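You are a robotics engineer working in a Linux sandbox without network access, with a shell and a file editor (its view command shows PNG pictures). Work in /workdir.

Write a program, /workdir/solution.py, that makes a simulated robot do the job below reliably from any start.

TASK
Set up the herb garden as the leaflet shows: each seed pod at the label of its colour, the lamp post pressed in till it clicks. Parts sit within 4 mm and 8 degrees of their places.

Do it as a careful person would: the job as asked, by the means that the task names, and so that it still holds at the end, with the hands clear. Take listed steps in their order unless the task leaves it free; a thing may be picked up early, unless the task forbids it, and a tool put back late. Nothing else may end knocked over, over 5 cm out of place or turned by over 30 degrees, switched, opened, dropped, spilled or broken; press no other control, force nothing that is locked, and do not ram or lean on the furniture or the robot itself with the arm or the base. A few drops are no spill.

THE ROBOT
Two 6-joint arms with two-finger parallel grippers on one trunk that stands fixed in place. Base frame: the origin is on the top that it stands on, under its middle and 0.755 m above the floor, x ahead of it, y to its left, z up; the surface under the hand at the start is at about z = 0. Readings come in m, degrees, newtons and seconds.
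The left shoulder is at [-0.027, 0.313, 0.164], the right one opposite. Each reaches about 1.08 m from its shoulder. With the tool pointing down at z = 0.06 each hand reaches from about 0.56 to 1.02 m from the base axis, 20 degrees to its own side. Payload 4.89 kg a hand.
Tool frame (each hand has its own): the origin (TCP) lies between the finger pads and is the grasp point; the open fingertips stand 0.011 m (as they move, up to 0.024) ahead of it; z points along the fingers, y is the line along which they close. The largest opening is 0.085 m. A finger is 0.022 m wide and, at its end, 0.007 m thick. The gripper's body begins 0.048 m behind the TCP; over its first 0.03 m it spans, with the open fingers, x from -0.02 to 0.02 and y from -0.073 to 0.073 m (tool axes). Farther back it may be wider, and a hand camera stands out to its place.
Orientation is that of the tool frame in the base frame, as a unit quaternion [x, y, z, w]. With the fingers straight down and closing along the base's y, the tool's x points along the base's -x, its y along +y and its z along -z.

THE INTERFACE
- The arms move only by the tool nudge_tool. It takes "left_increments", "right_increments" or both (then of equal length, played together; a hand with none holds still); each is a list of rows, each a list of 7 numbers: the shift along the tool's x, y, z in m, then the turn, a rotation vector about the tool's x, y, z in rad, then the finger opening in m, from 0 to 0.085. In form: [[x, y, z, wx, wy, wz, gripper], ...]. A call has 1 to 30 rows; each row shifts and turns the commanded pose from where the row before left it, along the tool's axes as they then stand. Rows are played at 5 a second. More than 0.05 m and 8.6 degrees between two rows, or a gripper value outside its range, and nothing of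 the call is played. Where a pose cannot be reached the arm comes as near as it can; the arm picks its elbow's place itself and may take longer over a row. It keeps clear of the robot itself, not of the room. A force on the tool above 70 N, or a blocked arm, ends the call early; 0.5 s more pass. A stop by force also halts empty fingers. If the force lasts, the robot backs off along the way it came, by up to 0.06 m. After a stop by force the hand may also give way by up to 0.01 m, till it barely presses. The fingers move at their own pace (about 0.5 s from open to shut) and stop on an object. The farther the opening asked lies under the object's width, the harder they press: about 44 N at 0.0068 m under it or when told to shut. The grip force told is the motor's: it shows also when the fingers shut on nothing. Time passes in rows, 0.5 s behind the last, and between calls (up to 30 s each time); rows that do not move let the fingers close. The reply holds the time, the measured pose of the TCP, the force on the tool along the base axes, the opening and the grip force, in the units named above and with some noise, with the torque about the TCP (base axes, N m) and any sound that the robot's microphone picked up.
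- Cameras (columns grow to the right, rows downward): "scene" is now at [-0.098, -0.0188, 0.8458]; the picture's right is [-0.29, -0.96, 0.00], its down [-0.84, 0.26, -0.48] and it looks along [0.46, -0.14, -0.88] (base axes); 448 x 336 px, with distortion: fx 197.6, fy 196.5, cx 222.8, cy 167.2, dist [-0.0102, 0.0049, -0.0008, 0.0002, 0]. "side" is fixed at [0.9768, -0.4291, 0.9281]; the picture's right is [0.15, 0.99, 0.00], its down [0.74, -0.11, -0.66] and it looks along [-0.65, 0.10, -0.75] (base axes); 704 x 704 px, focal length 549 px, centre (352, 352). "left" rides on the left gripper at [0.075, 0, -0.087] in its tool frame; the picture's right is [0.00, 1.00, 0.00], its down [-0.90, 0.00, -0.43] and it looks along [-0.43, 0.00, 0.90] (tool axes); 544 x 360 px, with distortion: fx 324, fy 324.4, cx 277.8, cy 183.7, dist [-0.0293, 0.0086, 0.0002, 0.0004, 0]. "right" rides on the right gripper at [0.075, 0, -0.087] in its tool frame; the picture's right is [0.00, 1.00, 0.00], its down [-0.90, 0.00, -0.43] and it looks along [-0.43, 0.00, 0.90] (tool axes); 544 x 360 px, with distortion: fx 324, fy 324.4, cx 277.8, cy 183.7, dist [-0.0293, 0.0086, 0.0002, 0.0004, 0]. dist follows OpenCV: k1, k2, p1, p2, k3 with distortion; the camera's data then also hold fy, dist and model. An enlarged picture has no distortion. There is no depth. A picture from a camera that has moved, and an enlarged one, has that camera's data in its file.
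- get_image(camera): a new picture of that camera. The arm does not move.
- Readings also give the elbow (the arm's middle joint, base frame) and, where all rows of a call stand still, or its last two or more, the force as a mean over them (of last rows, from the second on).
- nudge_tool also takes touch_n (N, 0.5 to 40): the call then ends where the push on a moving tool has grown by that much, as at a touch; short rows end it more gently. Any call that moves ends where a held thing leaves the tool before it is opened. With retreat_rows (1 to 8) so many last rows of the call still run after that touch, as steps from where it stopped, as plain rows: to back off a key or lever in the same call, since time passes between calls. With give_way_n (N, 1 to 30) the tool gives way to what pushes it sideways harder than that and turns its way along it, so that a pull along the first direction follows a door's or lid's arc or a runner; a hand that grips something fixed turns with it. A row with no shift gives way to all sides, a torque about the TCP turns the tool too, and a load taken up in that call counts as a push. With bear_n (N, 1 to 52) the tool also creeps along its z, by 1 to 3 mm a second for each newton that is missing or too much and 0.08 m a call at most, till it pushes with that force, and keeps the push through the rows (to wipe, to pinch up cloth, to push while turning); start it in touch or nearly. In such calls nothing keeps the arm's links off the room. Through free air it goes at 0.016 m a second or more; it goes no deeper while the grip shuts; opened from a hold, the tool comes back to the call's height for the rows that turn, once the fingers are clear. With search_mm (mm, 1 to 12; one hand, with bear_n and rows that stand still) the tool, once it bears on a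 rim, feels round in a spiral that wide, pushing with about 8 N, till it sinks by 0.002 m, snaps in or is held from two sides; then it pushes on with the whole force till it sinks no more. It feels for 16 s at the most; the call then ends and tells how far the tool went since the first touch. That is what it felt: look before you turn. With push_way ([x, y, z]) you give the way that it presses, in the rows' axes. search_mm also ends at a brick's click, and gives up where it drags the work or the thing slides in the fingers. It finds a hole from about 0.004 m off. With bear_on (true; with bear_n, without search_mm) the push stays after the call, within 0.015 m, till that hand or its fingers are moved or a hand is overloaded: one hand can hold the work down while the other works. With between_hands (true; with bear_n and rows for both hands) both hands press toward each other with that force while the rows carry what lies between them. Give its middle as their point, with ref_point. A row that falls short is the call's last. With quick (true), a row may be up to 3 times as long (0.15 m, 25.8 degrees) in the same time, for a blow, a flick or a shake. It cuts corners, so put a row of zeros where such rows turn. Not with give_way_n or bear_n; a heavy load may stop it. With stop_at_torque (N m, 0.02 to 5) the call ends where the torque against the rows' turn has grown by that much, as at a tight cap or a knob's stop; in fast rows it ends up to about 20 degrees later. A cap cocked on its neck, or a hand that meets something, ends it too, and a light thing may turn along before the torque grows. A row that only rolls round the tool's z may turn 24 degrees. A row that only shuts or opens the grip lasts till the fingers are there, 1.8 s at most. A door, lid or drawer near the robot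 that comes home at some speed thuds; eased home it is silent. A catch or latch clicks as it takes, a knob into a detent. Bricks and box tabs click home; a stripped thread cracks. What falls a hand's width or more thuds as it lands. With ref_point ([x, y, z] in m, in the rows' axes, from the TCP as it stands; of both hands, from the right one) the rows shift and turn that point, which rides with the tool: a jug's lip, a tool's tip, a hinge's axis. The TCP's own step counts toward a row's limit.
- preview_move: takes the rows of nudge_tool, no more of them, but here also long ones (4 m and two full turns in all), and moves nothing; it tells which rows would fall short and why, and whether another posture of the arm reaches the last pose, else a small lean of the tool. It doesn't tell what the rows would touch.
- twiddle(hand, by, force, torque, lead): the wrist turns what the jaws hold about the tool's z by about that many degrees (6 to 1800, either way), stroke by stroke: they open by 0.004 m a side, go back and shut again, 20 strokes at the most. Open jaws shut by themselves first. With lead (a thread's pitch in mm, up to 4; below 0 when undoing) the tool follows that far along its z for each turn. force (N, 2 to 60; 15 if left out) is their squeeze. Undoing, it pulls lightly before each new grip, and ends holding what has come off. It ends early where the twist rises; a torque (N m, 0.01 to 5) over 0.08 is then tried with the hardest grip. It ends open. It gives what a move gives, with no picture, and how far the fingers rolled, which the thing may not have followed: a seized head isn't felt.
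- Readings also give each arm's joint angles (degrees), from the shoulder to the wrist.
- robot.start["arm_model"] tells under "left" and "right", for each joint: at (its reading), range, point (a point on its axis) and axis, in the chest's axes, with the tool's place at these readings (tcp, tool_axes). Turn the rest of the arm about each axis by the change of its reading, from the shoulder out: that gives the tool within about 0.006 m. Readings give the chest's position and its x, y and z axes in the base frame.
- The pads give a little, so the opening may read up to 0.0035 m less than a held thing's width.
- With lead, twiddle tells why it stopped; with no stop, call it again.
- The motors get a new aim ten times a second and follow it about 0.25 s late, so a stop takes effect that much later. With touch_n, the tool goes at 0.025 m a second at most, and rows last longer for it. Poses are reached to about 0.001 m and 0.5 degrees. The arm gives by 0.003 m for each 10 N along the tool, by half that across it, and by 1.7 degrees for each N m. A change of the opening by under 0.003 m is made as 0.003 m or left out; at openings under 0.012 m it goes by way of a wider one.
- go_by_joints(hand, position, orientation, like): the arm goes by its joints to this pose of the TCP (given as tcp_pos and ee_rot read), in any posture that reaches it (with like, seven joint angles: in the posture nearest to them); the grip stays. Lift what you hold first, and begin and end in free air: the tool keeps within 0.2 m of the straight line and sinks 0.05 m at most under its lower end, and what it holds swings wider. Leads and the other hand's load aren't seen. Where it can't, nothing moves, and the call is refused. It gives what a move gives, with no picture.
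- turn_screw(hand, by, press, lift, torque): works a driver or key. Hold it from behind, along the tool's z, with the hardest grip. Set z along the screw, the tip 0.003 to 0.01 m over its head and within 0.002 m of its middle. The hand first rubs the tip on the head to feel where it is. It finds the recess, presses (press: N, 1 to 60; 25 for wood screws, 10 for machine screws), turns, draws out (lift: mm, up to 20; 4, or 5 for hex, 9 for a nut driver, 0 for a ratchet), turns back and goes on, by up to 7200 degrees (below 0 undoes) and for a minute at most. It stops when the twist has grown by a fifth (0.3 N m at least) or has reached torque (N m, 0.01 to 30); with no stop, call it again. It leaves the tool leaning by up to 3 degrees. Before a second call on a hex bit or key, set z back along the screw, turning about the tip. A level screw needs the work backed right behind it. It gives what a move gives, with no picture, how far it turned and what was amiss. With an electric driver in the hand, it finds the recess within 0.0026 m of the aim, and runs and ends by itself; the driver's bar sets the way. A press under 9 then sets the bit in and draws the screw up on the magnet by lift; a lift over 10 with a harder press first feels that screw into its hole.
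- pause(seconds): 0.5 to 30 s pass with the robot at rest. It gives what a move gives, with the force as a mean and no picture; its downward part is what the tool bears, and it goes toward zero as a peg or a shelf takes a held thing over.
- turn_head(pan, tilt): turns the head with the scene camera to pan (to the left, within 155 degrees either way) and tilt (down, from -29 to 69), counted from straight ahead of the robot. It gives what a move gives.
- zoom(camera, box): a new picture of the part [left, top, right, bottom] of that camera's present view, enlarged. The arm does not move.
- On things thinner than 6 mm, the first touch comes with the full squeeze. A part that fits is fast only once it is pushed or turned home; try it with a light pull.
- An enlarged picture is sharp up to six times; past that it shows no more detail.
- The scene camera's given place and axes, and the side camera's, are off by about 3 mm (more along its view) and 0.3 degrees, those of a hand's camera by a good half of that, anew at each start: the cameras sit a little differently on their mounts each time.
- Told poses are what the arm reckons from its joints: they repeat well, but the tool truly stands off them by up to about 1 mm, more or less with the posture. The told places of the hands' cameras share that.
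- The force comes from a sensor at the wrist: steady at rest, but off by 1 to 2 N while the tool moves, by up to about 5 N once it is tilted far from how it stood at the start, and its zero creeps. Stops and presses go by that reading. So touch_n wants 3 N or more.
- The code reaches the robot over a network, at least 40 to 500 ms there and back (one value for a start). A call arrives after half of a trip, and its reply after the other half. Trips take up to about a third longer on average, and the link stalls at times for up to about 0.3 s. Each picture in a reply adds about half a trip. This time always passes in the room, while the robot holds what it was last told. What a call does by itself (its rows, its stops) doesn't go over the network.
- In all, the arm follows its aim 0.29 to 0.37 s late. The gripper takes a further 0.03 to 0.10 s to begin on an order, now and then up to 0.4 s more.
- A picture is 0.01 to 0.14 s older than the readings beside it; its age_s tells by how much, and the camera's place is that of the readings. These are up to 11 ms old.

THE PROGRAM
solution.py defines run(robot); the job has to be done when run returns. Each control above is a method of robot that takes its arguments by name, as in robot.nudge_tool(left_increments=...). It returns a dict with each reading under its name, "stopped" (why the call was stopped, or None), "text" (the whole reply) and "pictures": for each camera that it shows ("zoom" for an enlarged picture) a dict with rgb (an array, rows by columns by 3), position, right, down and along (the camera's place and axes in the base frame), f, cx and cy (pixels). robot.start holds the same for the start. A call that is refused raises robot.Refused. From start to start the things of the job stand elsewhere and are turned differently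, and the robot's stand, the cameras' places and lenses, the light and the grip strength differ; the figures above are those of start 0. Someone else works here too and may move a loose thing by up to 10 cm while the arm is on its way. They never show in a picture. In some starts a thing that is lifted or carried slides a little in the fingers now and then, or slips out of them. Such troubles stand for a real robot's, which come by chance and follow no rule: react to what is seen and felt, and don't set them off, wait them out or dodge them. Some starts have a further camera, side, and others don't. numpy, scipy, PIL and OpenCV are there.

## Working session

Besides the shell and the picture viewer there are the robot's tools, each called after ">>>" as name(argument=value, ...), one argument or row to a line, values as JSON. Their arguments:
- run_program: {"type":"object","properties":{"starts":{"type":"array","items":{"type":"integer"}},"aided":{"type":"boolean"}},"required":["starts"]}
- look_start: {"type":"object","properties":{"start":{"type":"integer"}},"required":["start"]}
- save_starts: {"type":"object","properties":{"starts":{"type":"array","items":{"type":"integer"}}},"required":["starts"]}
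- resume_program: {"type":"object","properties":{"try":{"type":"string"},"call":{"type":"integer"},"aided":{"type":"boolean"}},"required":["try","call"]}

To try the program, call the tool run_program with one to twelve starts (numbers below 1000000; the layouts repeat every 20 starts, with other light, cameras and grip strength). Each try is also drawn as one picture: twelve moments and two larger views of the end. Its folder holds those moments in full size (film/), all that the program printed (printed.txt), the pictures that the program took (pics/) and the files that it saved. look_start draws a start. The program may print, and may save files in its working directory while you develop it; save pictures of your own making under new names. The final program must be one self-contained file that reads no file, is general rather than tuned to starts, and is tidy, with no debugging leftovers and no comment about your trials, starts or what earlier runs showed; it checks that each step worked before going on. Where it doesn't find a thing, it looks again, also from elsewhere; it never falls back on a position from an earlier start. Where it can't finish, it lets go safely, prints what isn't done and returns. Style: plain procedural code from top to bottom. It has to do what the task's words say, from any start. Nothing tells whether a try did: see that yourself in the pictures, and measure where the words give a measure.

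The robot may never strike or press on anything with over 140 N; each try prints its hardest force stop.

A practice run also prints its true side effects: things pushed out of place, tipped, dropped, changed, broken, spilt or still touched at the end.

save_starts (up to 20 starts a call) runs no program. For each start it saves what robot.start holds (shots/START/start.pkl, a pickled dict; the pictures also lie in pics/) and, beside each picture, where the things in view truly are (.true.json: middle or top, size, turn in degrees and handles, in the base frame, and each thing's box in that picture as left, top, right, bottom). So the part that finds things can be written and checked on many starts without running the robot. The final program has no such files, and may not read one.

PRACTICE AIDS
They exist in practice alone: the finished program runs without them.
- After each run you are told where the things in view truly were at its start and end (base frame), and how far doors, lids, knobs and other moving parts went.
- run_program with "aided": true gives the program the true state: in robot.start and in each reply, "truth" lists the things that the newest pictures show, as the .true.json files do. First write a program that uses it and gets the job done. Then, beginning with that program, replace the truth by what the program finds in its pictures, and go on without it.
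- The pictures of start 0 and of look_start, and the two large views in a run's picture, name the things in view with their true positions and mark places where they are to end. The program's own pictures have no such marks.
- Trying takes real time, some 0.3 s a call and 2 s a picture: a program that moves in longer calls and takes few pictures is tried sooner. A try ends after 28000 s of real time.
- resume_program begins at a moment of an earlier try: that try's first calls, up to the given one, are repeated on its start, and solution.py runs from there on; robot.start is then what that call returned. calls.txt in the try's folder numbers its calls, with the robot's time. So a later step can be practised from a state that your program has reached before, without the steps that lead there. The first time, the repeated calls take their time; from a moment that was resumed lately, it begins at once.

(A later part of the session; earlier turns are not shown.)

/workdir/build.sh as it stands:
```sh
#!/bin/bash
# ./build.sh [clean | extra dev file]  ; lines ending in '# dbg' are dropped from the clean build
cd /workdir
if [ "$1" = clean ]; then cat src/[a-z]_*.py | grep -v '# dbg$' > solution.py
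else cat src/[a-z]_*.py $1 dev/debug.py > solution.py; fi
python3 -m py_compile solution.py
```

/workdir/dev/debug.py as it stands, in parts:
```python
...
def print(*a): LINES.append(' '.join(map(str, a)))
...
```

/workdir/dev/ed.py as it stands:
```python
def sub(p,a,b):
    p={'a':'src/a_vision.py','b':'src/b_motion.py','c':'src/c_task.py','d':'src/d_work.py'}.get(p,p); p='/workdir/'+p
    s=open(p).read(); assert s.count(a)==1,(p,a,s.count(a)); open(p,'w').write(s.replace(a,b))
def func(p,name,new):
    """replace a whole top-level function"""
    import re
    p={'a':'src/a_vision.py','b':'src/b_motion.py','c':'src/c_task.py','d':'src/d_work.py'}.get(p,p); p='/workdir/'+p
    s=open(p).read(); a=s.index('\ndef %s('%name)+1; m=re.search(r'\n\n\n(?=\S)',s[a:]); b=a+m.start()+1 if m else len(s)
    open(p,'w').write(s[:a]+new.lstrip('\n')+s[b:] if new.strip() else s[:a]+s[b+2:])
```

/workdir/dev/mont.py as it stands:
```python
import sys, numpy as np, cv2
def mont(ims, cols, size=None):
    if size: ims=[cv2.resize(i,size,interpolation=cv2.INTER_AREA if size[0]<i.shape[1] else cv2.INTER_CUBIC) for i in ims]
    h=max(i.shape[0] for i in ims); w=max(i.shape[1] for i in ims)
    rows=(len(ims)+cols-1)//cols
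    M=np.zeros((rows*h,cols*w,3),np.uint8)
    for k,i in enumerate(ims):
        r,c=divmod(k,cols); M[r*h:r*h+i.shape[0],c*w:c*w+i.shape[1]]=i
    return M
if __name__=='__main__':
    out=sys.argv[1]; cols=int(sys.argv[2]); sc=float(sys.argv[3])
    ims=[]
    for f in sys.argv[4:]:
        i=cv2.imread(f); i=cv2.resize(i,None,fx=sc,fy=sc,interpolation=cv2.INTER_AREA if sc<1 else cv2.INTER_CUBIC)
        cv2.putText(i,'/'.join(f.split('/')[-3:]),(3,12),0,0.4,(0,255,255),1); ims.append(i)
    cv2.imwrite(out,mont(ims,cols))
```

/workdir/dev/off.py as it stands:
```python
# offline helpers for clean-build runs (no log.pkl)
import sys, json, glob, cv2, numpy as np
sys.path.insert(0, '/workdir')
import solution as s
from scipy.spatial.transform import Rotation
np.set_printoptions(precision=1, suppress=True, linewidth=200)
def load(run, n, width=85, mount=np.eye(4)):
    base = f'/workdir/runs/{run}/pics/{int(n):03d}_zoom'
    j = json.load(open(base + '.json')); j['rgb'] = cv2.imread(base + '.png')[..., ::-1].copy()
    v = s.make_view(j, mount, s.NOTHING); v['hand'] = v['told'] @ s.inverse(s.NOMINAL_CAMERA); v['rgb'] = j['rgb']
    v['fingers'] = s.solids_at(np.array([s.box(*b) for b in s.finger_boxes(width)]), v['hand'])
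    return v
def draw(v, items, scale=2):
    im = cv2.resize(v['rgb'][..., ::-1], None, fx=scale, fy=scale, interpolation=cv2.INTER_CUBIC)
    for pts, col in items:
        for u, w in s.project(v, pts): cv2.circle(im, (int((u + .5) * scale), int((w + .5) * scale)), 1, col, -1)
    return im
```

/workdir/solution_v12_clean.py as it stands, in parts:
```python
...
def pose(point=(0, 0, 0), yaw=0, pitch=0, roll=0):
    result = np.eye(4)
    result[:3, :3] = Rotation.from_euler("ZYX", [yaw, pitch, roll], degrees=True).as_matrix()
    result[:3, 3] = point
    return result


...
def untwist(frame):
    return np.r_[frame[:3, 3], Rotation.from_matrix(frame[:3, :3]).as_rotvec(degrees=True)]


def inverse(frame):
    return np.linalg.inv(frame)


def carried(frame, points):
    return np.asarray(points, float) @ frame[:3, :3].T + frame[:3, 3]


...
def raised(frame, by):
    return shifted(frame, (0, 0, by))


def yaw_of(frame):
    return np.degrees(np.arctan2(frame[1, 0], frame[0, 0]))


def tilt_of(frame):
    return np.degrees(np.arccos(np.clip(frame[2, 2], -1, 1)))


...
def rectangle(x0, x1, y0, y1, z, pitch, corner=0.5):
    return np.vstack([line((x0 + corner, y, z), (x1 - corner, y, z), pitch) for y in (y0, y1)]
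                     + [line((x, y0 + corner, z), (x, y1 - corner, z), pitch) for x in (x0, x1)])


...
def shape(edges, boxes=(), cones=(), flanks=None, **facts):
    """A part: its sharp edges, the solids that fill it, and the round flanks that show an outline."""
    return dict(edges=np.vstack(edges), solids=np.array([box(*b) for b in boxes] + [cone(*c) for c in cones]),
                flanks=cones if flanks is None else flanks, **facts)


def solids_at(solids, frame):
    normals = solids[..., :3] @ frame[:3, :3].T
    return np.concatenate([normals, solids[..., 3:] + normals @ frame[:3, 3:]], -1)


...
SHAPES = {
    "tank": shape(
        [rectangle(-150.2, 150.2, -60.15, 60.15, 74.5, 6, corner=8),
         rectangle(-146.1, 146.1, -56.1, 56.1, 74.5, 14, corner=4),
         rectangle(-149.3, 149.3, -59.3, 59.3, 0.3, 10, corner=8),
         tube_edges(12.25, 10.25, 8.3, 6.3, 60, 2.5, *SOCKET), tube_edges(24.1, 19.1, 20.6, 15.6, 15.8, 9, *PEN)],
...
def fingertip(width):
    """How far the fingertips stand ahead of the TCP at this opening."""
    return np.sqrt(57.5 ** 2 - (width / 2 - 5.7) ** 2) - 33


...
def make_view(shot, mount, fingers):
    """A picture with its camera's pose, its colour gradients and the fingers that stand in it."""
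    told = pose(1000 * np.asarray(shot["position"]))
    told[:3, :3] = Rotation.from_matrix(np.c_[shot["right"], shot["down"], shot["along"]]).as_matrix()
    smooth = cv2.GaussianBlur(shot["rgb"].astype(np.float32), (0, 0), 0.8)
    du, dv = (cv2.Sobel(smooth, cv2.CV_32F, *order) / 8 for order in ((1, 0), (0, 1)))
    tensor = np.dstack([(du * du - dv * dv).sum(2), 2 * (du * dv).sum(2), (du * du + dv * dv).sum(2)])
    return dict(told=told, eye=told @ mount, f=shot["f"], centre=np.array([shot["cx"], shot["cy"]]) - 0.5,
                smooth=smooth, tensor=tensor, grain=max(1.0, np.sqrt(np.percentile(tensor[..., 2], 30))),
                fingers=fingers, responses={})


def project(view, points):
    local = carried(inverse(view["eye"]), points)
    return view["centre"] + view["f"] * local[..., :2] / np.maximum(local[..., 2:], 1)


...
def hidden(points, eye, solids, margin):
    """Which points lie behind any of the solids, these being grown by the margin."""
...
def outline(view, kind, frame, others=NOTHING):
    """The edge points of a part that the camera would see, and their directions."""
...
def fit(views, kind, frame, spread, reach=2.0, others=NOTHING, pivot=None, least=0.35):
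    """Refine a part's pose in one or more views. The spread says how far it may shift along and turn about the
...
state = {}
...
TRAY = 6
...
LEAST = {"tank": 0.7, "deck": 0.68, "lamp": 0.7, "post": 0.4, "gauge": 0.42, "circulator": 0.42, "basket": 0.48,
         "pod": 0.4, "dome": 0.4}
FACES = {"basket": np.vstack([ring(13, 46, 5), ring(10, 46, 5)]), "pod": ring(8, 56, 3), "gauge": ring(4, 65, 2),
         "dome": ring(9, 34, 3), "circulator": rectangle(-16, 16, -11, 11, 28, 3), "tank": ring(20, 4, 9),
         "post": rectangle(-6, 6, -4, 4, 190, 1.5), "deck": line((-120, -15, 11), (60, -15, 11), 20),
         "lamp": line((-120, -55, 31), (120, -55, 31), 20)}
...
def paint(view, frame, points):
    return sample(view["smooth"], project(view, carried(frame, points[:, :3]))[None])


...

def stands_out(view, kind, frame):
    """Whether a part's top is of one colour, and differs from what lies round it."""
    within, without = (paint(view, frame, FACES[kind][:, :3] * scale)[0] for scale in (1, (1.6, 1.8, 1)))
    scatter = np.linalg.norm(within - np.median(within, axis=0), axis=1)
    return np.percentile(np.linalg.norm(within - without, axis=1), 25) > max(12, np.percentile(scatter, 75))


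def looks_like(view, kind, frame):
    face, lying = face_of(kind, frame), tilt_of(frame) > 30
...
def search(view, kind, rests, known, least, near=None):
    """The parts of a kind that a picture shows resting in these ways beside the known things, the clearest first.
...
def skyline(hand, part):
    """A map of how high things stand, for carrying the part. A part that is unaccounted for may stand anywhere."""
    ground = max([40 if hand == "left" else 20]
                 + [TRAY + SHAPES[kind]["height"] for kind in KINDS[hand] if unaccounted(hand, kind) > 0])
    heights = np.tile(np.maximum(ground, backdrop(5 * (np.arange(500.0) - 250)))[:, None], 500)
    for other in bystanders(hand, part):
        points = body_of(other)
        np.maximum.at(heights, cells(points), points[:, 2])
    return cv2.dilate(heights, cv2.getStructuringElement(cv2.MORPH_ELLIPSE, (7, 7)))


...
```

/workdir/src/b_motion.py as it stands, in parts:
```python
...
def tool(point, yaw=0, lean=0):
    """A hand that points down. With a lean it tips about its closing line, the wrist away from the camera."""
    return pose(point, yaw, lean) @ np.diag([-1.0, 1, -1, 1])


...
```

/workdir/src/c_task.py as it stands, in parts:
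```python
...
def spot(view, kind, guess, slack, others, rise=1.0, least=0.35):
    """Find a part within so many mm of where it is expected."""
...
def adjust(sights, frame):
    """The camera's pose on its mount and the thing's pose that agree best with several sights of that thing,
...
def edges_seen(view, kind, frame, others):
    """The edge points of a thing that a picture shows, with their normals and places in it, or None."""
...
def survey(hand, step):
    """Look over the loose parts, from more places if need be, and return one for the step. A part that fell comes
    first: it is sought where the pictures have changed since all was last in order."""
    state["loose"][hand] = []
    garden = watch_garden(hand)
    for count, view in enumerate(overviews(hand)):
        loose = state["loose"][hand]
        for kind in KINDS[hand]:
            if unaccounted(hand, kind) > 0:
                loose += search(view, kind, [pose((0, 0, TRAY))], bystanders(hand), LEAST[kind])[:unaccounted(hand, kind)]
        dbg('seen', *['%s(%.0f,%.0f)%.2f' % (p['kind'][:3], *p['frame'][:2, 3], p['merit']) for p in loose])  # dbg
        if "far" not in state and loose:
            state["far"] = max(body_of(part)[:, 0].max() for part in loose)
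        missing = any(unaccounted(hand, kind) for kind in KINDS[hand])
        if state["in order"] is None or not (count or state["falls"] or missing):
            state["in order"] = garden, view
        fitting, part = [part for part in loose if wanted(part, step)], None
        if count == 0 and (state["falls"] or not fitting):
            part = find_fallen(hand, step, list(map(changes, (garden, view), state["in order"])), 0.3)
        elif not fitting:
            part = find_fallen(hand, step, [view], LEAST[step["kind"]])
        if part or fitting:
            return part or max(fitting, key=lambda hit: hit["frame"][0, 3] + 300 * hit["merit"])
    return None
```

View /workdir/tmp/m2.png

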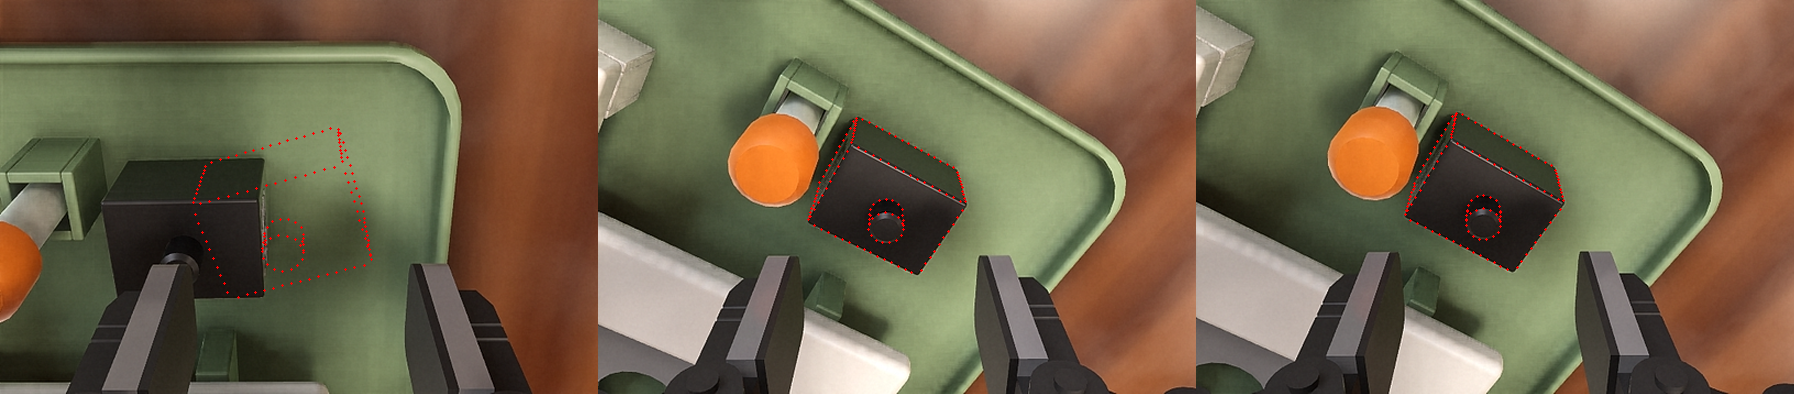

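View /workdir/tmp/m.png

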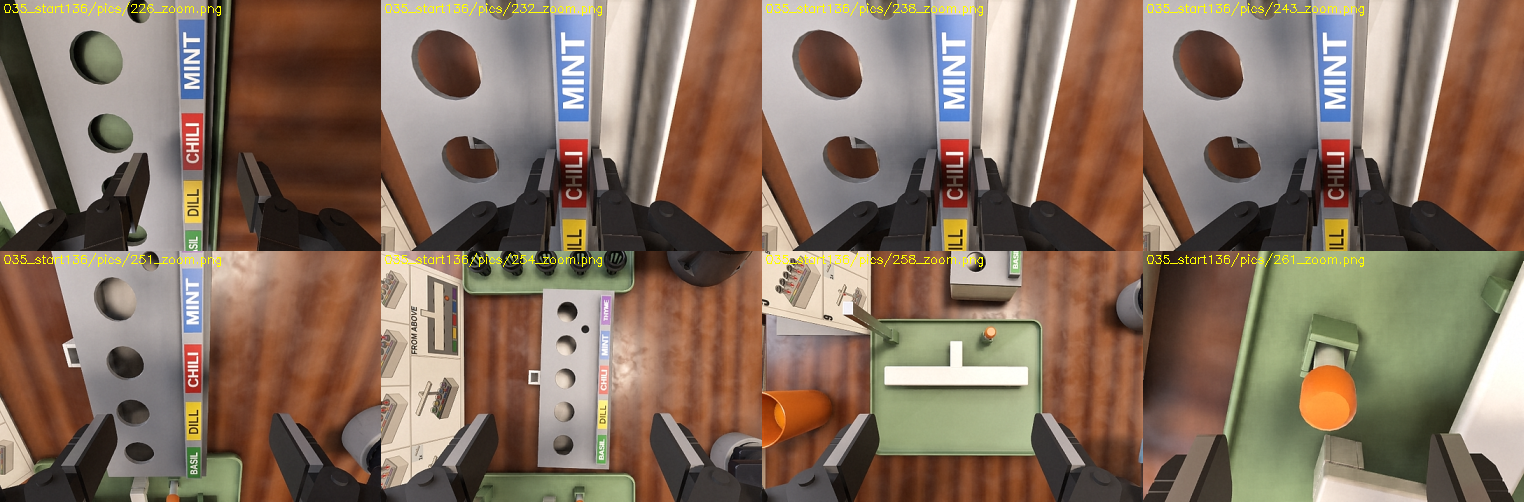

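```bash
cd /workdir; echo "hover q>0.8 not followed by grip:"; for f in runs/02[1-9]_*/log.txt runs/03[0-4]_*/log.txt; do awk -v F=$f '/\. hover/{ if(p!="") print F, p; p=($(NF-2)>0.8)?$3" q="$(NF-2):"" } /\. grip/{p=""} /\. (sight|seen|garden)/{ if(p!="") print F,p; p=""}' $f; done | cut -c6-80; echo; for f in runs/02[47]_*/log.txt; do awk -v F=$(echo $f | cut -c6-17) '/^lamp/{on=1} on&&/  at 18/{n++} on&&/felt/{fl++; s=s" "$3$4$5$6} on&&/plan lamp/{for(i=1;i<=NF;i++) if($i=="turns") t=$(i+1)" "$(i+2)} END{print F, "tries",n, "felt",fl, s}' $f; done | cut -c1-170
```

```text
hover q>0.8 not followed by grip:
022_start24/log.txt circulator q=0.91
022_start24/log.txt circulator q=0.84
022_start25/log.txt circulator q=0.84
022_start25/log.txt circulator q=0.82
022_start28/log.txt basket q=0.88
022_start33/log.txt circulator q=0.87
022_start33/log.txt gauge q=0.82
025_start60/log.txt post q=0.81
025_start61/log.txt post q=0.91
025_start64/log.txt lamp q=0.92
025_start64/log.txt lamp q=0.93
025_start70/log.txt post q=0.95
025_start78/log.txt lamp q=0.84
025_start78/log.txt lamp q=1.0
026_start89/log.txt gauge q=0.83
026_start89/log.txt gauge q=0.83
028_start89/log.txt gauge q=0.9
028_start89/log.txt gauge q=0.89
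029_start81/log.txt dome q=0.89
029_start85/log.txt pod q=0.93
029_start85/log.txt pod q=0.93
029_start88/log.txt circulator q=0.88

024_start42/ tries 1 felt  
024_start44/ tries 1 felt 1  [-0.52-0.19-0.16-0.07
024_start45/ tries 1 felt 1  [-0.680.16-0.20.12
024_start47/ tries 1 felt  
024_start48/ tries 1 felt 1  [0.540.16-0.01
024_start51/ tries 1 felt  
024_start52/ tries 1 felt 1  [-0.360.240.290.36
024_start53/ tries 1 felt 1  [0.121.98-0.15
024_start54/ tries 1 felt  
024_start55/ tries 2 felt 2  [-3.230.4921.940.1 [4.421.34-0.33
024_start56/ tries 1 felt  
024_start57/ tries 1 felt 1  [-0.430.180.06-0.85
027_start100 tries 1 felt 1  [0.040.240.14
027_start101 tries 2 felt 2  [0.870.7220.32 [-0.162.12-1.47-0.92
027_start103 tries 1 felt 1  [0.460.770.0.02
027_start104 tries 1 felt 1  [-0.23-0.360.340.06
027_start106 tries 1 felt  
027_start107 tries 1 felt 1  [0.110.010.090.31
027_start109 tries 1 felt 1  [0.972.46-0.03
027_start110 tries 1 felt 1  [-1.07-0.95-0.11-1.05
027_start112 tries 2 felt 1  [-3.33-0.7121.860.05
027_start115 tries 1 felt 1  [0.61.040.221.1
027_start118 tries 1 felt 1  [0.3-0.650.16
027_start119 tries 1 felt 1  [-0.630.330.050.09
```

```bash
cd /workdir; for r in 128 130; do echo $r; tail -52 runs/035_start$r/calls.txt | awk '{printf "%s:%s:%s ", $1,$2,substr($4,1,4)}'; echo; done; awk '/^lamp/{on=1} on' runs/027_start100/log.txt | grep -v check | cut -c1-200
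```

```text
128
510:983.6:zoom 511:984.2:prev 512:985.7:nudg 513:986.0:zoom 514:986.6:prev 515:989.5:nudg 516:989.8:zoom 517:993.1:prev 518:996.2:nudg 519:996.5:zoom 520:998.7:nudg 521:1001.8:nudg 522:1003.5:nudg 523:1010.5:nudg 524:1016.0:nudg 525:1016.3:zoom 526:1018.0:nudg 527:1018.3:zoom 528:1022.3:nudg 529:1023.9:nudg 530:1031.7:nudg 531:1033.0:nudg 532:1035.7:nudg 533:1036.1:zoom 534:1037.7:nudg 535:1038.0:zoom 536:1042.0:nudg 537:1043.6:nudg 538:1053.0:nudg 539:1054.3:nudg 540:1057.0:nudg 541:1057.3:zoom 542:1059.1:nudg 543:1059.4:zoom 544:1063.4:nudg 545:1064.8:nudg 546:1071.6:nudg 547:1073.0:nudg 548:1075.7:nudg 549:1076.0:zoom 550:1077.7:nudg 551:1078.1:zoom 552:1081.9:nudg 553:1083.3:nudg 554:1085.3:nudg 555:1090.9:nudg 556:1092.4:nudg 557:1094.2:nudg 558:1096.2:nudg 559:1097.5:nudg 560:1097.8:zoom 561:1104.1:nudg 
130
508:1008.9:zoom 509:1009.4:zoom 510:1009.9:zoom 511:1010.3:zoom 512:1011.0:zoom 513:1011.5:prev 514:1016.7:nudg 515:1017.0:zoom 516:1017.6:prev 517:1020.6:nudg 518:1021.0:zoom 519:1024.3:prev 520:1031.3:nudg 521:1031.6:zoom 522:1033.6:nudg 523:1036.8:nudg 524:1038.6:nudg 525:1044.6:nudg 526:1044.9:zoom 527:1052.4:nudg 528:1056.2:nudg 529:1056.5:zoom 530:1060.5:nudg 531:1062.1:nudg 532:1064.3:nudg 533:1081.5:nudg 534:1082.8:nudg 535:1087.3:nudg 536:1087.6:zoom 537:1095.1:nudg 538:1099.4:nudg 539:1099.6:zoom 540:1103.9:nudg 541:1105.6:nudg 542:1107.8:nudg 543:1125.3:nudg 544:1129.6:nudg 545:1129.9:zoom 546:1137.3:nudg 547:1141.1:nudg 548:1141.5:zoom 549:1145.6:nudg 550:1147.1:nudg 551:1149.2:nudg 552:1156.5:nudg 553:1158.2:nudg 554:1160.4:nudg 555:1162.4:nudg 556:1163.7:nudg 557:1164.0:zoom 558:1171.3:nudg 559:1173.3:nudg 
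lamp
  . sight deck [ 0.37  0.09 -0.02  0.01  0.01 -0.04] 0.88 (v113 t954)
  . sight deck [-0.09 -0.08 -0.05  0.01  0.01  0.24] 0.92 (v119 t961)
  . seen lam(375,88)1.44 (v120 t965)
  . plan lamp at [374.72  87.87   5.89] cost -8.54 depth 14.31 tilts 10.0 9.93 turns 113.37 -127.02 refused 0 (v120 t965)
  . hover lamp [375.24  87.7    5.51] moved [-0.52  0.17 -0.38  0.01 -0.02  0.09] 0.98 (v121 t972)
  . grip 22.7 33.8 [-0.06 -0.25 -0.59  0.19 -0.11 -0.06] [-0.1, -0.4, 1.6] (v121 t978)
  . way [ 71.  96. 121. 196. 221. 246.] (v121 t978)
  . in hand [ 0.8  -1.36  0.19 -0.05  0.08 -0.05] 0.17 (v122 t994)
  . sight deck [-0.56  0.65 -0.03 -0.01  0.   -0.12] 0.84 (v122 t994)
  . sight post [-0.   -1.41 -0.   -0.04 -0.02 -0.14] 0.66 (v122 t994)
  . in hand [ 0.09  0.24  0.14 -0.08  0.03 -0.05] 0.16 (v123 t996)
  . sight post [ 0.31  0.4   0.    0.04 -0.01  0.15] 0.86 (v123 t996)
  CP overlamp t=995.8
    [left t=1004] [ 386.9 -154.9  242.3] [-1.2, 0.1, -0.3] stopped in row 5 (left hand): TOUCH
  .   at 18 [ 0.32 -0.71 21.75 -0.07 -0.37 -0.42] [-1.2, 0.1, -0.3] (v123 t1004)
    [left t=1011] [ 387.9 -155.   220.7] [-1.0, -0.7, -0.1] the left tool went since the first touch: [0.0008, 0.0001, -0.022] | stopped in row 8 (left hand): it sank and bears again, or is held from 
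  .   felt [ 0.04  0.24  0.14 -0.17  0.16  0.2 ] [-1.0, -0.7, -0.1] (v123 t1011)
    [left t=1013] [ 388.  -155.2  220.7] [-1.1, -0.2, -0.2] stopped in row 4 (left hand): TOUCH
  .   at -5 [ 0.24  0.34  0.14 -0.17  0.16  0.2 ] [-1.1, -0.2, -0.2] (v123 t1013)
  CP lamp t=1017.8
The herb garden is set up.
```

```bash
cd /workdir; awk '/^post/{on=1} /^lamp/{on=0} on' runs/024_start53/log.txt | cut -c1-170 | head -12; cat resume.sh dev/multi.py; cd dev; python3 - <<'E'
from off import *
# when did the garden move in 130 / 137?
for R,ns,g in (('035_start130',None,(305,-148,-153)),):
    fs=[int(f.split('/')[-1][:3]) for f in sorted(glob.glob(f'/workdir/runs/{R}/pics/*zoom.png'))]
    t=s.pose((g[0],g[1],0),g[2])@s.pose((0,-12,70))
    for n in [n for n in fs if n>480]:
        v=load(R,n)
        if v['hand'][2,3]>300 and v['f']<330:
            f,q=s.spot(v,'deck',t,12,s.NOTHING,2,0.12)
            if q>.4: print(n,f[:2,3],round(s.yaw_of(f),1),round(q,2))
E
cd ..; python3 dev/mont.py tmp/m.png 8 0.3 runs/024_*/film/11_*.png runs/027_*/film/11_*.png
```

```text
post
  . sight deck [-0.26  0.03 -0.03  0.01 -0.02 -0.34] 0.95 (v109 t998)
  . seen lam(375,88)1.41 pos(501,68)0.82 (v110 t1002)
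  . plan post at [500.52  67.58   5.12] cost -12.2 depth 15.0 tilts 0.08 0.0 turns 110.71 65.47 refused 0 (v110 t1002)
  . hover post [499.42  67.48   5.57] moved [-0.18  1.1   0.46  0.09  0.08  4.92] 0.75 (v111 t1013)
  . grip 12.0 32.0 [-0.09 -0.18 -0.31 -0.05  0.1  -0.07] [-0.1, -1.1, 1.0] (v111 t1020)
  . way [64. 89.] (v111 t1020)
  . in hand [ 0.41  0.66  0.1  -0.02  0.02  0.08] 0.3 (v112 t1025)
  . sight socket [ 0.28  0.37  0.   -0.    0.    0.34] 0.98 (v112 t1025)
  . in hand [ 0.19  0.27 -0.06  0.02 -0.43  0.04] 0.28 (v113 t1029)
  . sight socket [-0.08 -0.15  0.01 -0.   -0.   -0.51] 0.96 (v113 t1029)
  CP overpost t=1028.6
#!/bin/bash
# ./resume.sh RUNDIR checkpoint [task] : build with embedded state and tell the call number
cd /workdir; ./build.sh $3
echo "RESUME = '$(base64 -w0 runs/$1/cp_$2.pkl)'" >> solution.py
grep "CP" runs/$1/log.txt | tr -d ' ' | grep "CP$2t"
# multi.py  "time:RUN:cp:x:y[:unplace]" ... : solution.py that resumes after a fall (case chosen by the robot's time) and stops after that step
import sys, base64, subprocess
subprocess.run('cd /workdir; ./build.sh', shell=True, check=True)
cases = {}
for a in sys.argv[1:]:
    t, r, cp, x, y, *u = a.split(':'); cases[float(t)] = (base64.b64encode(open('/workdir/runs/%s/cp_%s.pkl' % (r, cp), 'rb').read()).decode(), float(x), float(y), u)
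open('/workdir/solution.py', 'a').write('''
CASES = %r
RESUME = True
_restore, _survey, _do_step = restore, survey, do_step
def restore():
    global RESUME, FALL
    RESUME, x, y, un = CASES[min(CASES, key=lambda t: abs(t - state['reading']['time_s']))]; FALL = [np.array([x, y])]
    _restore(); state['aim'] = {h: measured(h) for h in SIDES}
    for name in un: del state['placed'][name]
def survey(hand, step):
    state['falls'] += FALL; del FALL[:]
    return _survey(hand, step)
def do_step(step):
    if not FALL: raise Unfinished('test over')
    _do_step(step)
''' % cases)
489 [ 300.5 -134.4] -152.8 0.63
493 [ 300.4 -136.7] -152.7 0.51
518 [ 301.8 -137.4] -153.0 0.63
521 [ 300.8 -137.8] -153.4 0.78
560 [ 297.3 -136.1] -153.0 0.61
568 [ 302.  -137.1] -153.0 0.62
571 [ 300.5 -137.5] -153.5 0.78
```

View /workdir/tmp/m.png

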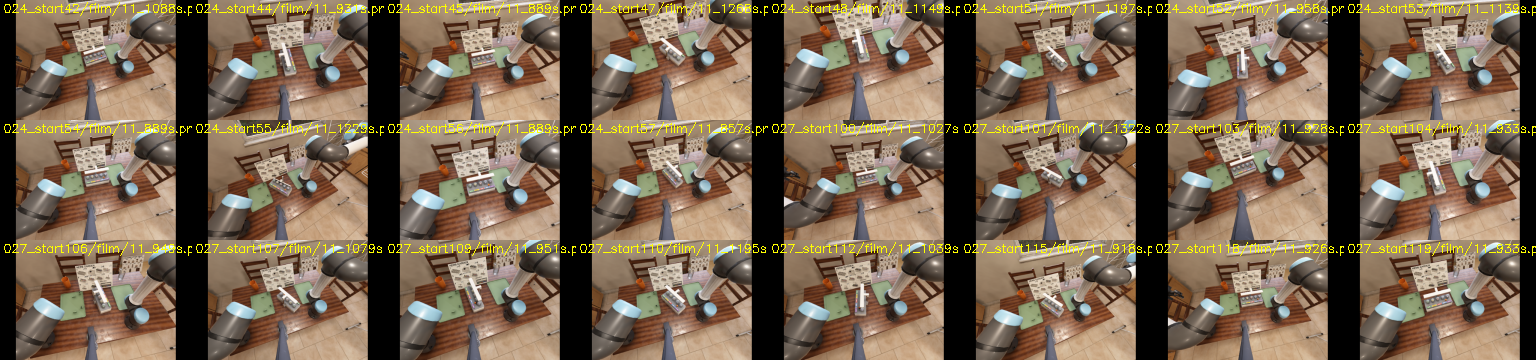

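```bash
cd /workdir/dev; python3 - <<'E'
from ed import *
func('c','stands_out','''def stands_out(view, kind, frame):
    """Whether a part's top is of one colour, and differs from what shows round it beside the part's own flanks."""
    eye, around = view["eye"][:3, 3], FACES[kind][:, :3] * (1.6, 1.8, 1)
    within, without = (paint(view, frame, points)[0] for points in (FACES[kind], around))
    beside = ~hidden(2 * carried(frame, around) - eye, eye, solids_at(SHAPES[kind]["solids"], frame), 0)
    scatter, contrast = (np.linalg.norm(within - other, axis=1) for other in (np.median(within, axis=0), without))
    return beside.any() and np.percentile(contrast[beside], 25) > max(12, np.percentile(scatter, 75))
''')
sub('d','''    ground = max([40 if hand == "left" else 20]
                 + [TRAY''','''    # The post is drawn so far out of its holder that it clears that even if it slides down in the fingers.
    ground = max([100 if part["kind"] == "post" else 40 if hand == "left" else 20]
                 + [TRAY''')
E
cd ..; ./build.sh clean; grep -n -A12 "^def stands_out" solution.py; cat > dev/t40.py <<'E'
from off import *
import collections, importlib.util, multiprocessing as mp
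sp=importlib.util.spec_from_file_location('old','/workdir/solution_v12_clean.py'); old=importlib.util.module_from_spec(sp); sp.loader.exec_module(old)
def job(R):
    out=[]
    ns=[int(f.split('/')[-1][:3]) for f in sorted(glob.glob(f'/workdir/runs/{R}/pics/*zoom.png'))]
    L=[]
    for n in ns:
        p=np.array(json.load(open(f'/workdir/runs/{R}/pics/{n:03d}_zoom.json'))['position'])*1000
        if p[2]>440 and abs(p[0]-375)<25 and abs(p[1]-150)<25: L.append(n)
    for n,kind in ((L[0],'circulator'),(L[1],'circulator'),(L[-2],'post')):
        v=load(R,n); res=[]
        for m in (old,s):
            m.state['doubts']=collections.defaultdict(list)
            hits=m.search(v,kind,[s.pose((0,0,6))],[],s.LEAST[kind]); res.append(' '.join('(%.0f,%.0f)%.2f'%(*h['frame'][:2,3],h['merit']) for h in hits[:3]))
        t=''
        if hits and n!=L[1] or R.endswith('136') and hits:
            w=load(R,ns[ns.index(n)+1],45); f,q=s.spot(w,kind,hits[0]['frame'],8,s.NOTHING,3,0.2); t='hover %.2f %s %s'%(q,old.looks_like(w,kind,f),s.looks_like(w,kind,f))
        out.append(f'{R[-3:]} {n} {kind[:4]} {res[0]} | {"same" if res[0]==res[1] else res[1]} | {t}')
    return '\n'.join(out)
print('\n'.join(mp.Pool(4).map(job,[d.split('/')[-1] for d in sorted(glob.glob('/workdir/runs/035_*'))])))
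E
cd dev; nproc; time OMP_NUM_THREADS=1 python3 t40.py
```

```text
718:def stands_out(view, kind, frame):
719-    """Whether a part's top is of one colour, and differs from what shows round it beside the part's own flanks."""
720-    eye, around = view["eye"][:3, 3], FACES[kind][:, :3] * (1.6, 1.8, 1)
721-    within, without = (paint(view, frame, points)[0] for points in (FACES[kind], around))
722-    beside = ~hidden(2 * carried(frame, around) - eye, eye, solids_at(SHAPES[kind]["solids"], frame), 0)
723-    scatter, contrast = (np.linalg.norm(within - other, axis=1) for other in (np.median(within, axis=0), without))
724-    return beside.any() and np.percentile(contrast[beside], 25) > max(12, np.percentile(scatter, 75))
725-
726-
727-def looks_like(view, kind, frame):
728-    face, lying = face_of(kind, frame), tilt_of(frame) > 30
729-    if inside(view, project(view, carried(frame, face))).mean() < (0.9 if SHAPES[kind]["size"] < 100 else 0.4):
730-        return False
2
120 29 circ (252,68)0.96 | same | hover 0.97 True True
120 60 circ (307,-63)0.63 (501,186)0.44 | (307,-63)0.63 (561,27)0.47 (501,186)0.44 | 
120 571 post (502,67)0.74 | same | hover 0.73 True True
122 28 circ (250,67)0.90 | same | hover 0.96 True True
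122 58 circ (321,-54)0.66 (691,51)0.42 | same | 
122 538 post (498,68)0.59 (548,59)0.46 | (498,68)0.59 | hover 0.71 True True
125 28 circ (246,66)0.91 | same | hover 0.94 True True
125 58 circ (313,-63)0.77 | same | 
125 531 post (499,65)0.84 (540,34)0.41 | same | hover 0.69 True True
127 32 circ (250,66)0.88 (499,184)0.45 | same | hover 0.92 True True
127 64 circ (499,184)0.45 | same | 
127 520 post (499,66)0.76 | same | hover 0.77 True True
128 28 circ (254,68)1.13 (504,186)0.42 | same | hover 0.96 True True
128 59 circ (503,186)0.46 | (503,186)0.46 (564,28)0.46 | 
128 528 post (504,68)0.67 | same | hover 0.80 True True
130 27 circ (252,66)0.74 | same | hover 0.97 True True
130 58 circ  | same | 
130 521 post (504,65)0.79 | same | hover 0.77 True True
131 27 circ (234,88)0.86 | same | hover 0.97 True True
131 57 circ  | same | 
131 523 post (485,78)0.95 | (485,78)0.95 (502,63)0.48 | hover 0.81 True True
133 27 circ (249,68)0.48 | same | hover 0.92 True True
133 58 circ  | same | 
133 582 post (500,74)0.96 (486,81)0.58 | (500,74)0.96 (486,81)0.58 (404,39)0.57 | hover 0.81 True True
134 29 circ (251,66)0.87 | same | hover 0.98 True True
134 62 circ (329,-61)0.61 (500,185)0.49 (557,29)0.45 | same | 
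134 512 post (502,66)0.77 | same | hover 0.78 True True
135 32 circ (199,64)1.21 (201,183)0.44 | same | hover 0.97 True True
135 63 circ (361,-72)0.88 | same | 
135 515 post (449,65)0.50 | same | hover 0.78 True True
136 30 circ (248,68)1.05 (498,186)0.46 | same | hover 0.20 False False
136 41 circ (277,79)0.67 | same | hover 0.93 False True
136 664 post (499,68)0.82 (550,60)0.42 | same | hover 0.79 True True
137 27 circ (239,71)0.88 | same | hover 0.97 True True
137 57 circ  | same | 
137 508 post (490,63)0.77 | same | hover 0.78 True True
real	1m45.046s
user	3m21.365s
sys	0m0.469s
```

```bash
cd /workdir/dev; cat > t41.py <<'E'
from off import *
import pickle
s.SHAPES['post top']=s.shape([s.rectangle(-7.85,7.85,-5.85,5.85,190,1)],[(-8,8,-6,6,0,190)],size=10,height=190,period=180)
held=s.inverse(s.tool((0,0,160+s.fingertip(12)-15),0))
def prof(v,guess):
    piv=guess@s.pose((0,0,190))
    return np.array([s.fit([v],'post top',s.raised(guess,-d),(1,0.5,1,0.1,0.1,1),1.5,pivot=s.raised(piv,-d),least=1)[1] for d in range(0,45,3)])
def show(tag,v,g):
    p=prof(v,g); print(tag,'best',3*p.argmax(),'q0 %.2f'%p[:2].max(),'qfar %.2f'%p[3:].max(),''.join(str(int(min(9,10*x))) for x in p))
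for d in sorted(glob.glob('/workdir/runs/035_*')):
    R=d.split('/')[-1]
    for f in sorted(glob.glob(d+'/pics/*zoom.json'))[-32:]:
        j=json.load(open(f)); n=int(f.split('/')[-1][:3])
        e=s.pose(1000*np.array(j['position'])); e[:3,:3]=Rotation.from_matrix(np.c_[j['right'],j['down'],j['along']]).as_matrix(); h=e@s.inverse(s.NOMINAL_CAMERA)
        prev=open(d+'/calls.txt').read()
        if j['f']<330 and 252<h[2,3]<300 and s.tilt_of(h)>178 and n<int(sorted(glob.glob(d+'/pics/*zoom.json'))[-12].split('/')[-1][:3])+(0 if R[-3:] not in('128','130') else -30) and n>480 and (h[1,3]<30 or R.endswith('133')):
            v=load(R,n,12); show(f'{R} {n} z{h[2,3]:.0f}',v,v['hand']@held)
for d in sorted(glob.glob('/workdir/runs/02[47]_*')):
    V,L=pickle.load(open(d+'/log.pkl','rb')); fs=sorted(glob.glob(d+'/pics/*zoom.png'))
    e=[x for x in L if x['kind']=='post' and x['least' if 0 else 'spread'][:2]==(0.7,0.4)][0]
    v=load(d.split('/')[-1],fs[e['view']].split('/')[-1][:3],12,V[e['view']]['mount']); show(d.split('/')[-1],v,e['guess'])
E
python3 t41.py
```

```text
035_start120 518 z260 best 3 q0 0.31 qfar 0.00 030000000000000
035_start120 527 z255 best 3 q0 0.33 qfar 0.00 230000000000000
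035_start120 535 z255 best 0 q0 0.40 qfar 0.00 320000000000000
035_start120 544 z255 best 3 q0 0.33 qfar 0.00 030000000000000
035_start120 552 z254 best 3 q0 0.38 qfar 0.00 030000000000000
035_start120 580 z259 best 3 q0 0.38 qfar 0.00 030000000000000
035_start122 546 z258 best 3 q0 0.35 qfar 0.00 033000000000000
035_start122 555 z255 best 0 q0 0.00 qfar 0.00 000000000000000
035_start125 540 z258 best 0 q0 0.29 qfar 0.00 200000000000000
035_start127 529 z260 best 3 q0 0.35 qfar 0.00 030000000000000
035_start130 530 z299 best 0 q0 0.31 qfar 0.00 300000000000000
035_start131 531 z259 best 0 q0 0.00 qfar 0.00 000000000000000
035_start133 567 z257 best 39 q0 0.00 qfar 0.31 000000000000030
035_start133 569 z260 best 42 q0 0.00 qfar 0.29 000000000000012
035_start133 591 z260 best 0 q0 0.00 qfar 0.00 000000000000000
035_start134 521 z259 best 0 q0 0.38 qfar 0.00 330000000000000
035_start135 524 z297 best 6 q0 0.00 qfar 0.00 004000000000000
035_start136 672 z260 best 0 q0 0.00 qfar 0.00 000000000000000
035_start137 518 z298 best 3 q0 0.27 qfar 0.00 020000000000000
024_start42 best 3 q0 0.35 qfar 0.00 230000000000000
024_start44 best 0 q0 0.40 qfar 0.00 300000000000000
024_start45 best 0 q0 0.00 qfar 0.00 000000000000000
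024_start47 best 0 q0 0.00 qfar 0.00 000000000000000
024_start48 best 0 q0 0.38 qfar 0.00 300000000000000
024_start51 best 0 q0 0.40 qfar 0.00 300000000000000
024_start52 best 0 q0 0.00 qfar 0.00 000000000000000
024_start53 best 0 q0 0.38 qfar 0.00 300000000000000
024_start54 best 0 q0 0.38 qfar 0.00 300000000000000
024_start55 best 0 q0 0.33 qfar 0.00 300000000000000
024_start56 best 0 q0 0.33 qfar 0.00 300000000000000
024_start57 best 0 q0 0.35 qfar 0.00 330000000000000
027_start100 best 0 q0 0.19 qfar 0.00 100000000000000
027_start101 best 3 q0 0.31 qfar 0.00 230000000000000
027_start103 best 0 q0 0.33 qfar 0.00 300000000000000
027_start104 best 0 q0 0.35 qfar 0.00 300000000000000
027_start106 best 0 q0 0.38 qfar 0.00 300000000000000
027_start107 best 0 q0 0.40 qfar 0.00 300000000000000
027_start109 best 0 q0 0.40 qfar 0.00 300000000000000
027_start110 best 0 q0 0.60 qfar 0.00 620000000000000
027_start112 best 0 q0 0.38 qfar 0.00 300000000000000
027_start115 best 0 q0 0.40 qfar 0.00 300000000000000
027_start118 best 0 q0 0.38 qfar 0.00 300000000000000
027_start119 best 0 q0 0.33 qfar 0.00 300000000000000
```

```bash
cd /workdir; for f in runs/02[47]_*/log.txt; do awk -v F=$(echo $f | cut -c6-17) '/^post/{on=1} /^lamp/{on=0} on&&/  at 36/{n++; if(n==1) a=$4" "$5" "$6" "$7" "$8" "$9" "$10} on&&/felt/{fl++; s=s" "$3" "$4" "$5" "$6" "$7" "$8" "$9} END{print F, "tries",n, a, "felt",fl, s}' $f; done | cut -c1-170; awk '$1>=462 && $1<=535' runs/035_start120/calls.txt | awk '{printf "%s:%s:%s ", $1,$2,substr($4,1,4)}'; P=runs/035_start120/pics; python3 dev/mont.py tmp/m.png 4 0.7 $(ls $P/*zoom.png | awk -F/ '{n=substr($NF,1,3)+0} n>=512 && n<=595' | sed -n '1,3p;5p;7p;9p;11,12p;15,18p')
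```

```text
024_start42/ tries 1 [ 0.71 0.23 36.67 0.08 -0.19 0.02] felt  
024_start44/ tries 1 [ 0.78 0.06 36.14 0.13 -0.21 0.27] felt  
024_start45/ tries 1 [ 0.08 0.4 35.43 -0.01 -0.2 0.19] felt  
024_start47/ tries 1 [-0.08 -0.39 35.89 -0.14 -0.01 0.01] [0.6, felt  
024_start48/ tries 1 [-0. -0.1 36.23 0.05 -0.33 0.04] [0.0, felt  
024_start51/ tries 1 [ 0.07 -0.66 35.68 -0.18 0.13 -0.26] felt  
024_start52/ tries 1 [ 0.22 -0.26 35.97 0.01 -0.04 0.15] felt 1  [-0.43 0.26 14.9 0.93 -0.01 0.29] [-0.1,
024_start53/ tries 1 [-0.07 -0.64 35.84 -0.05 0.19 -0.19] [0.4, felt  
024_start54/ tries 1 [ 0.23 0.03 36.55 0.05 -0.12 0.28] felt  
024_start55/ tries 1 [ 0.03 0.83 35.89 0.02 -0.07 0.04] felt  
024_start56/ tries 1 [ 0.08 -0.64 35.25 -0.02 -0.22 -0.07] felt  
024_start57/ tries 1 [ 0.05 0.13 36.06 0.07 0.04 -0.1 felt  
027_start100 tries 1 [ 0.5 -0.13 36.24 -0.15 -0.19 -0. felt  
027_start101 tries 1 [-0.21 -0.38 35.56 -0.18 0.08 0.09] [0.3, felt  
027_start103 tries 1 [ 0.12 0.12 35.88 0.02 -0.22 0.02] felt  
027_start104 tries 1 [-0.22 0.8 36.54 0.26 -0.04 -0.01] [0.0, felt  
027_start106 tries 1 [ 0. -0.66 36.03 -0.16 0.12 0.17] felt  
027_start107 tries 1 [-0.39 -0.41 35.49 -0.11 0.12 0.07] [1.2, felt  
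027_start109 tries 1 [ 0.28 0.3 35.84 0.03 -0.07 0.25] felt  
027_start110 tries 1 [-0.39 -0.15 35.61 -0.07 0.17 0.11] [-0.4, felt  
027_start112 tries 1 [-0.14 0.08 36.31 0.09 0.08 0.05] [-0.3, felt  
027_start115 tries 1 [ 0.19 -0.7 39.92 -0.29 0.09 -0.21] felt 1  [-1.23 0.32 0.82 0.74 -0.08 -0.07] [-0.7,
027_start118 tries 1 [ 0.56 0.44 36.2 -0. 0.06 -0.24] felt  
027_start119 tries 1 [-0.19 -0.06 36.25 -0.08 0.16 -0.02] [-0.3, felt  
462:886.7:nudg 463:887.0:zoom 464:889.0:nudg 465:892.7:nudg 466:894.4:nudg 467:899.8:nudg 468:900.1:zoom 469:902.5:nudg 470:902.8:zoom 471:904.6:nudg 472:906.1:nudg 473:907.9:nudg 474:925.5:nudg 475:927.4:nudg 476:927.6:zoom 477:929.9:nudg 478:930.2:zoom 479:932.0:nudg 480:933.5:nudg 481:935.4:nudg 482:952.9:nudg 483:954.9:nudg 484:955.2:zoom 485:957.4:nudg 486:957.7:zoom 487:959.5:nudg 488:961.0:nudg 489:962.8:nudg 490:980.4:nudg 491:982.3:nudg 492:982.6:zoom 493:984.8:nudg 494:985.1:zoom 495:986.9:nudg 496:988.4:nudg 497:990.4:nudg 498:1007.9:nudg 499:1009.8:nudg 500:1010.1:zoom 501:1012.3:nudg 502:1012.6:zoom 503:1014.4:nudg 504:1015.9:nudg 505:1017.9:nudg 506:1035.4:nudg 507:1039.9:nudg 508:1040.2:zoom 509:1044.4:nudg 510:1046.5:nudg 511:1048.2:nudg 512:1050.3:nudg 513:1050.6:prev 514:1053.7:nudg 515:1054.0:zoom 516:1054.6:prev 517:1057.8:nudg 518:1058.0:zoom 519:1064.8:prev 520:1067.7:nudg 521:1068.1:zoom 522:1070.0:nudg 523:1073.8:nudg 524:1075.5:nudg 525:1082.7:nudg 526:1084.0:nudg 527:1084.3:zoom 528:1086.7:nudg 529:1087.1:zoom 530:1088.9:nudg 531:1090.4:nudg 532:1092.5:nudg 533:1095.0:nudg 534:1096.9:nudg 535:1098.6:nudg 
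```

View /workdir/tmp/m.png

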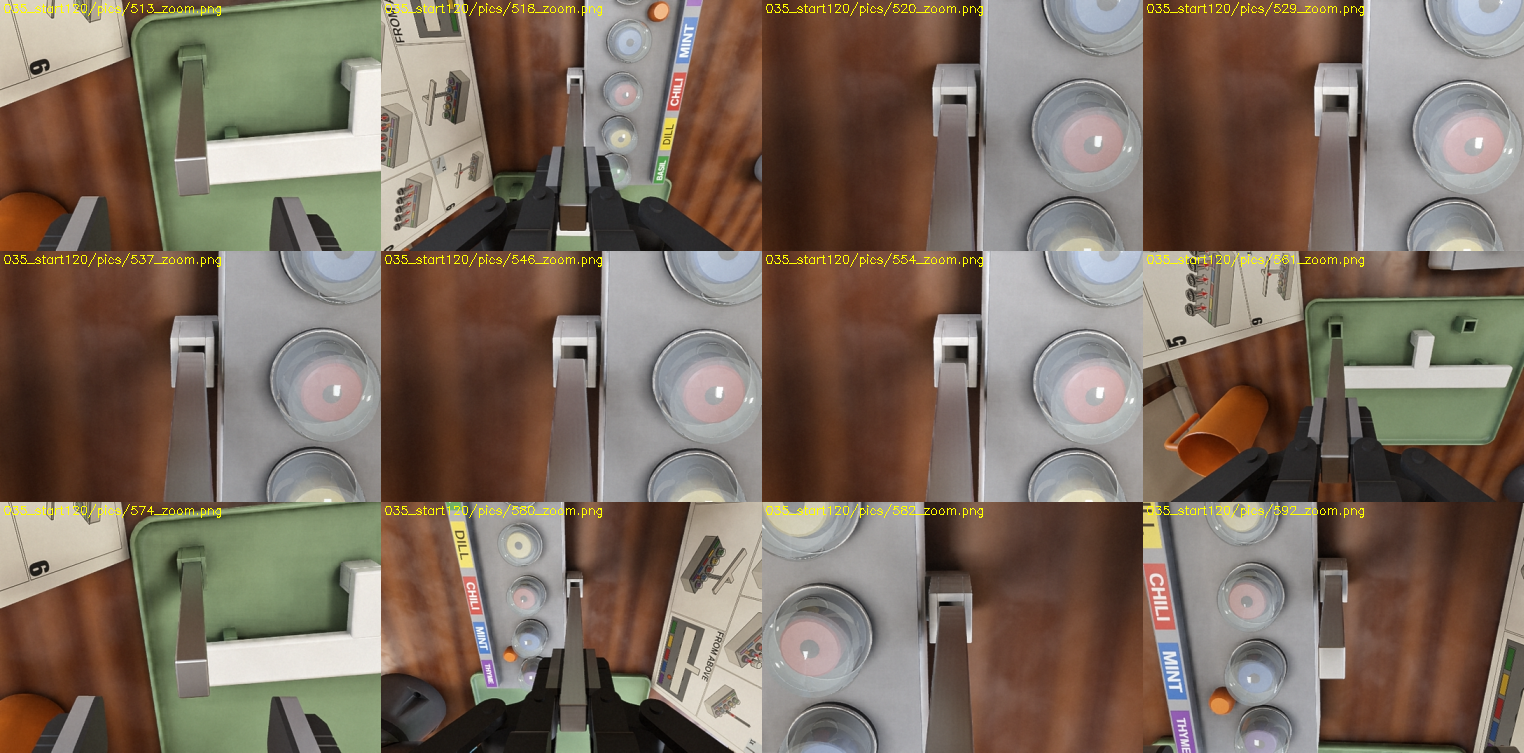

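```bash
cd /workdir/dev; cat >> off.py <<'E'
def calib(R, tank, first=1):
    """the left camera's mount from a run's first calibration pictures; tank = truth (x, y, yaw)"""
    ns=[int(f.split('/')[-1][:3]) for f in sorted(glob.glob(f'/workdir/runs/{R}/pics/*zoom.png'))][:8]
    f=s.pose((tank[0],tank[1],0),tank[2])@s.pose((0,-12,0)); sights=[]
    for n in ns[first:first+4]:
        e=s.edges_seen(load(R,n),'tank',f,s.NOTHING); sights+=[e] if e else []
    return s.adjust(sights,f)
E
python3 - <<'E'
from off import *
from mont import mont
np.set_printoptions(precision=2)
R='035_start120'; mount,tank,miss=calib(R,(334,-156,-88)); print(s.untwist(mount),tank[:3,3],s.yaw_of(tank),miss)
out=[]
held0=s.inverse(s.tool((0,0,160+s.fingertip(12)-15),0))
for n in (520,529,537,546,554,582):
    v=load(R,n,12,mount); g=v['hand']@held0
    sock,q=s.spot(v,'socket',tank@s.pose((*s.SOCKET,0)),2,s.solids_at(s.SHAPES['post']['solids'],g),0.1,0.12)
    rel=s.untwist(s.inverse(sock)@g); rel[3:]=s.untwist(s.inverse(sock)@g@s.pose(yaw=180*(abs(rel[5])>90)))[3:]
    print(n,'nominal foot in socket frame',rel,round(q,2))
    c=s.project(v,s.carried(sock,(0,0,60))).astype(int); k=5
    im=draw(v,[(s.outline(v,'socket',sock)[0],(0,0,255)),(s.outline(v,'post',g)[0],(255,0,0))],k); out.append(im[k*(c[1]-45):k*(c[1]+75),k*(c[0]-30):k*(c[0]+30)])
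cv2.imwrite('/workdir/tmp/m2.png',mont(out,6))
E
```

```text
[ 1.05  0.14 -0.75 -0.06 -0.04  0.11] [ 323.28 -155.71    0.01] -88.53122681525335 0.19753154567543163
520 nominal foot in socket frame [-1.1   0.78 69.17  0.28  0.35 -0.49] 0.97
529 nominal foot in socket frame [-3.24  0.92 68.83  0.64  1.19  0.07] 0.98
537 nominal foot in socket frame [ 2.45  0.76 68.78  0.36 -1.05 -0.42] 0.98
546 nominal foot in socket frame [ 0.61  1.67 68.21  0.69 -0.71  0.04] 0.96
554 nominal foot in socket frame [-2.43  1.64 67.9   0.61  0.66 -0.23] 0.96
582 nominal foot in socket frame [-1.39  0.53 68.78  0.24  0.62 -0.15] 0.99
```

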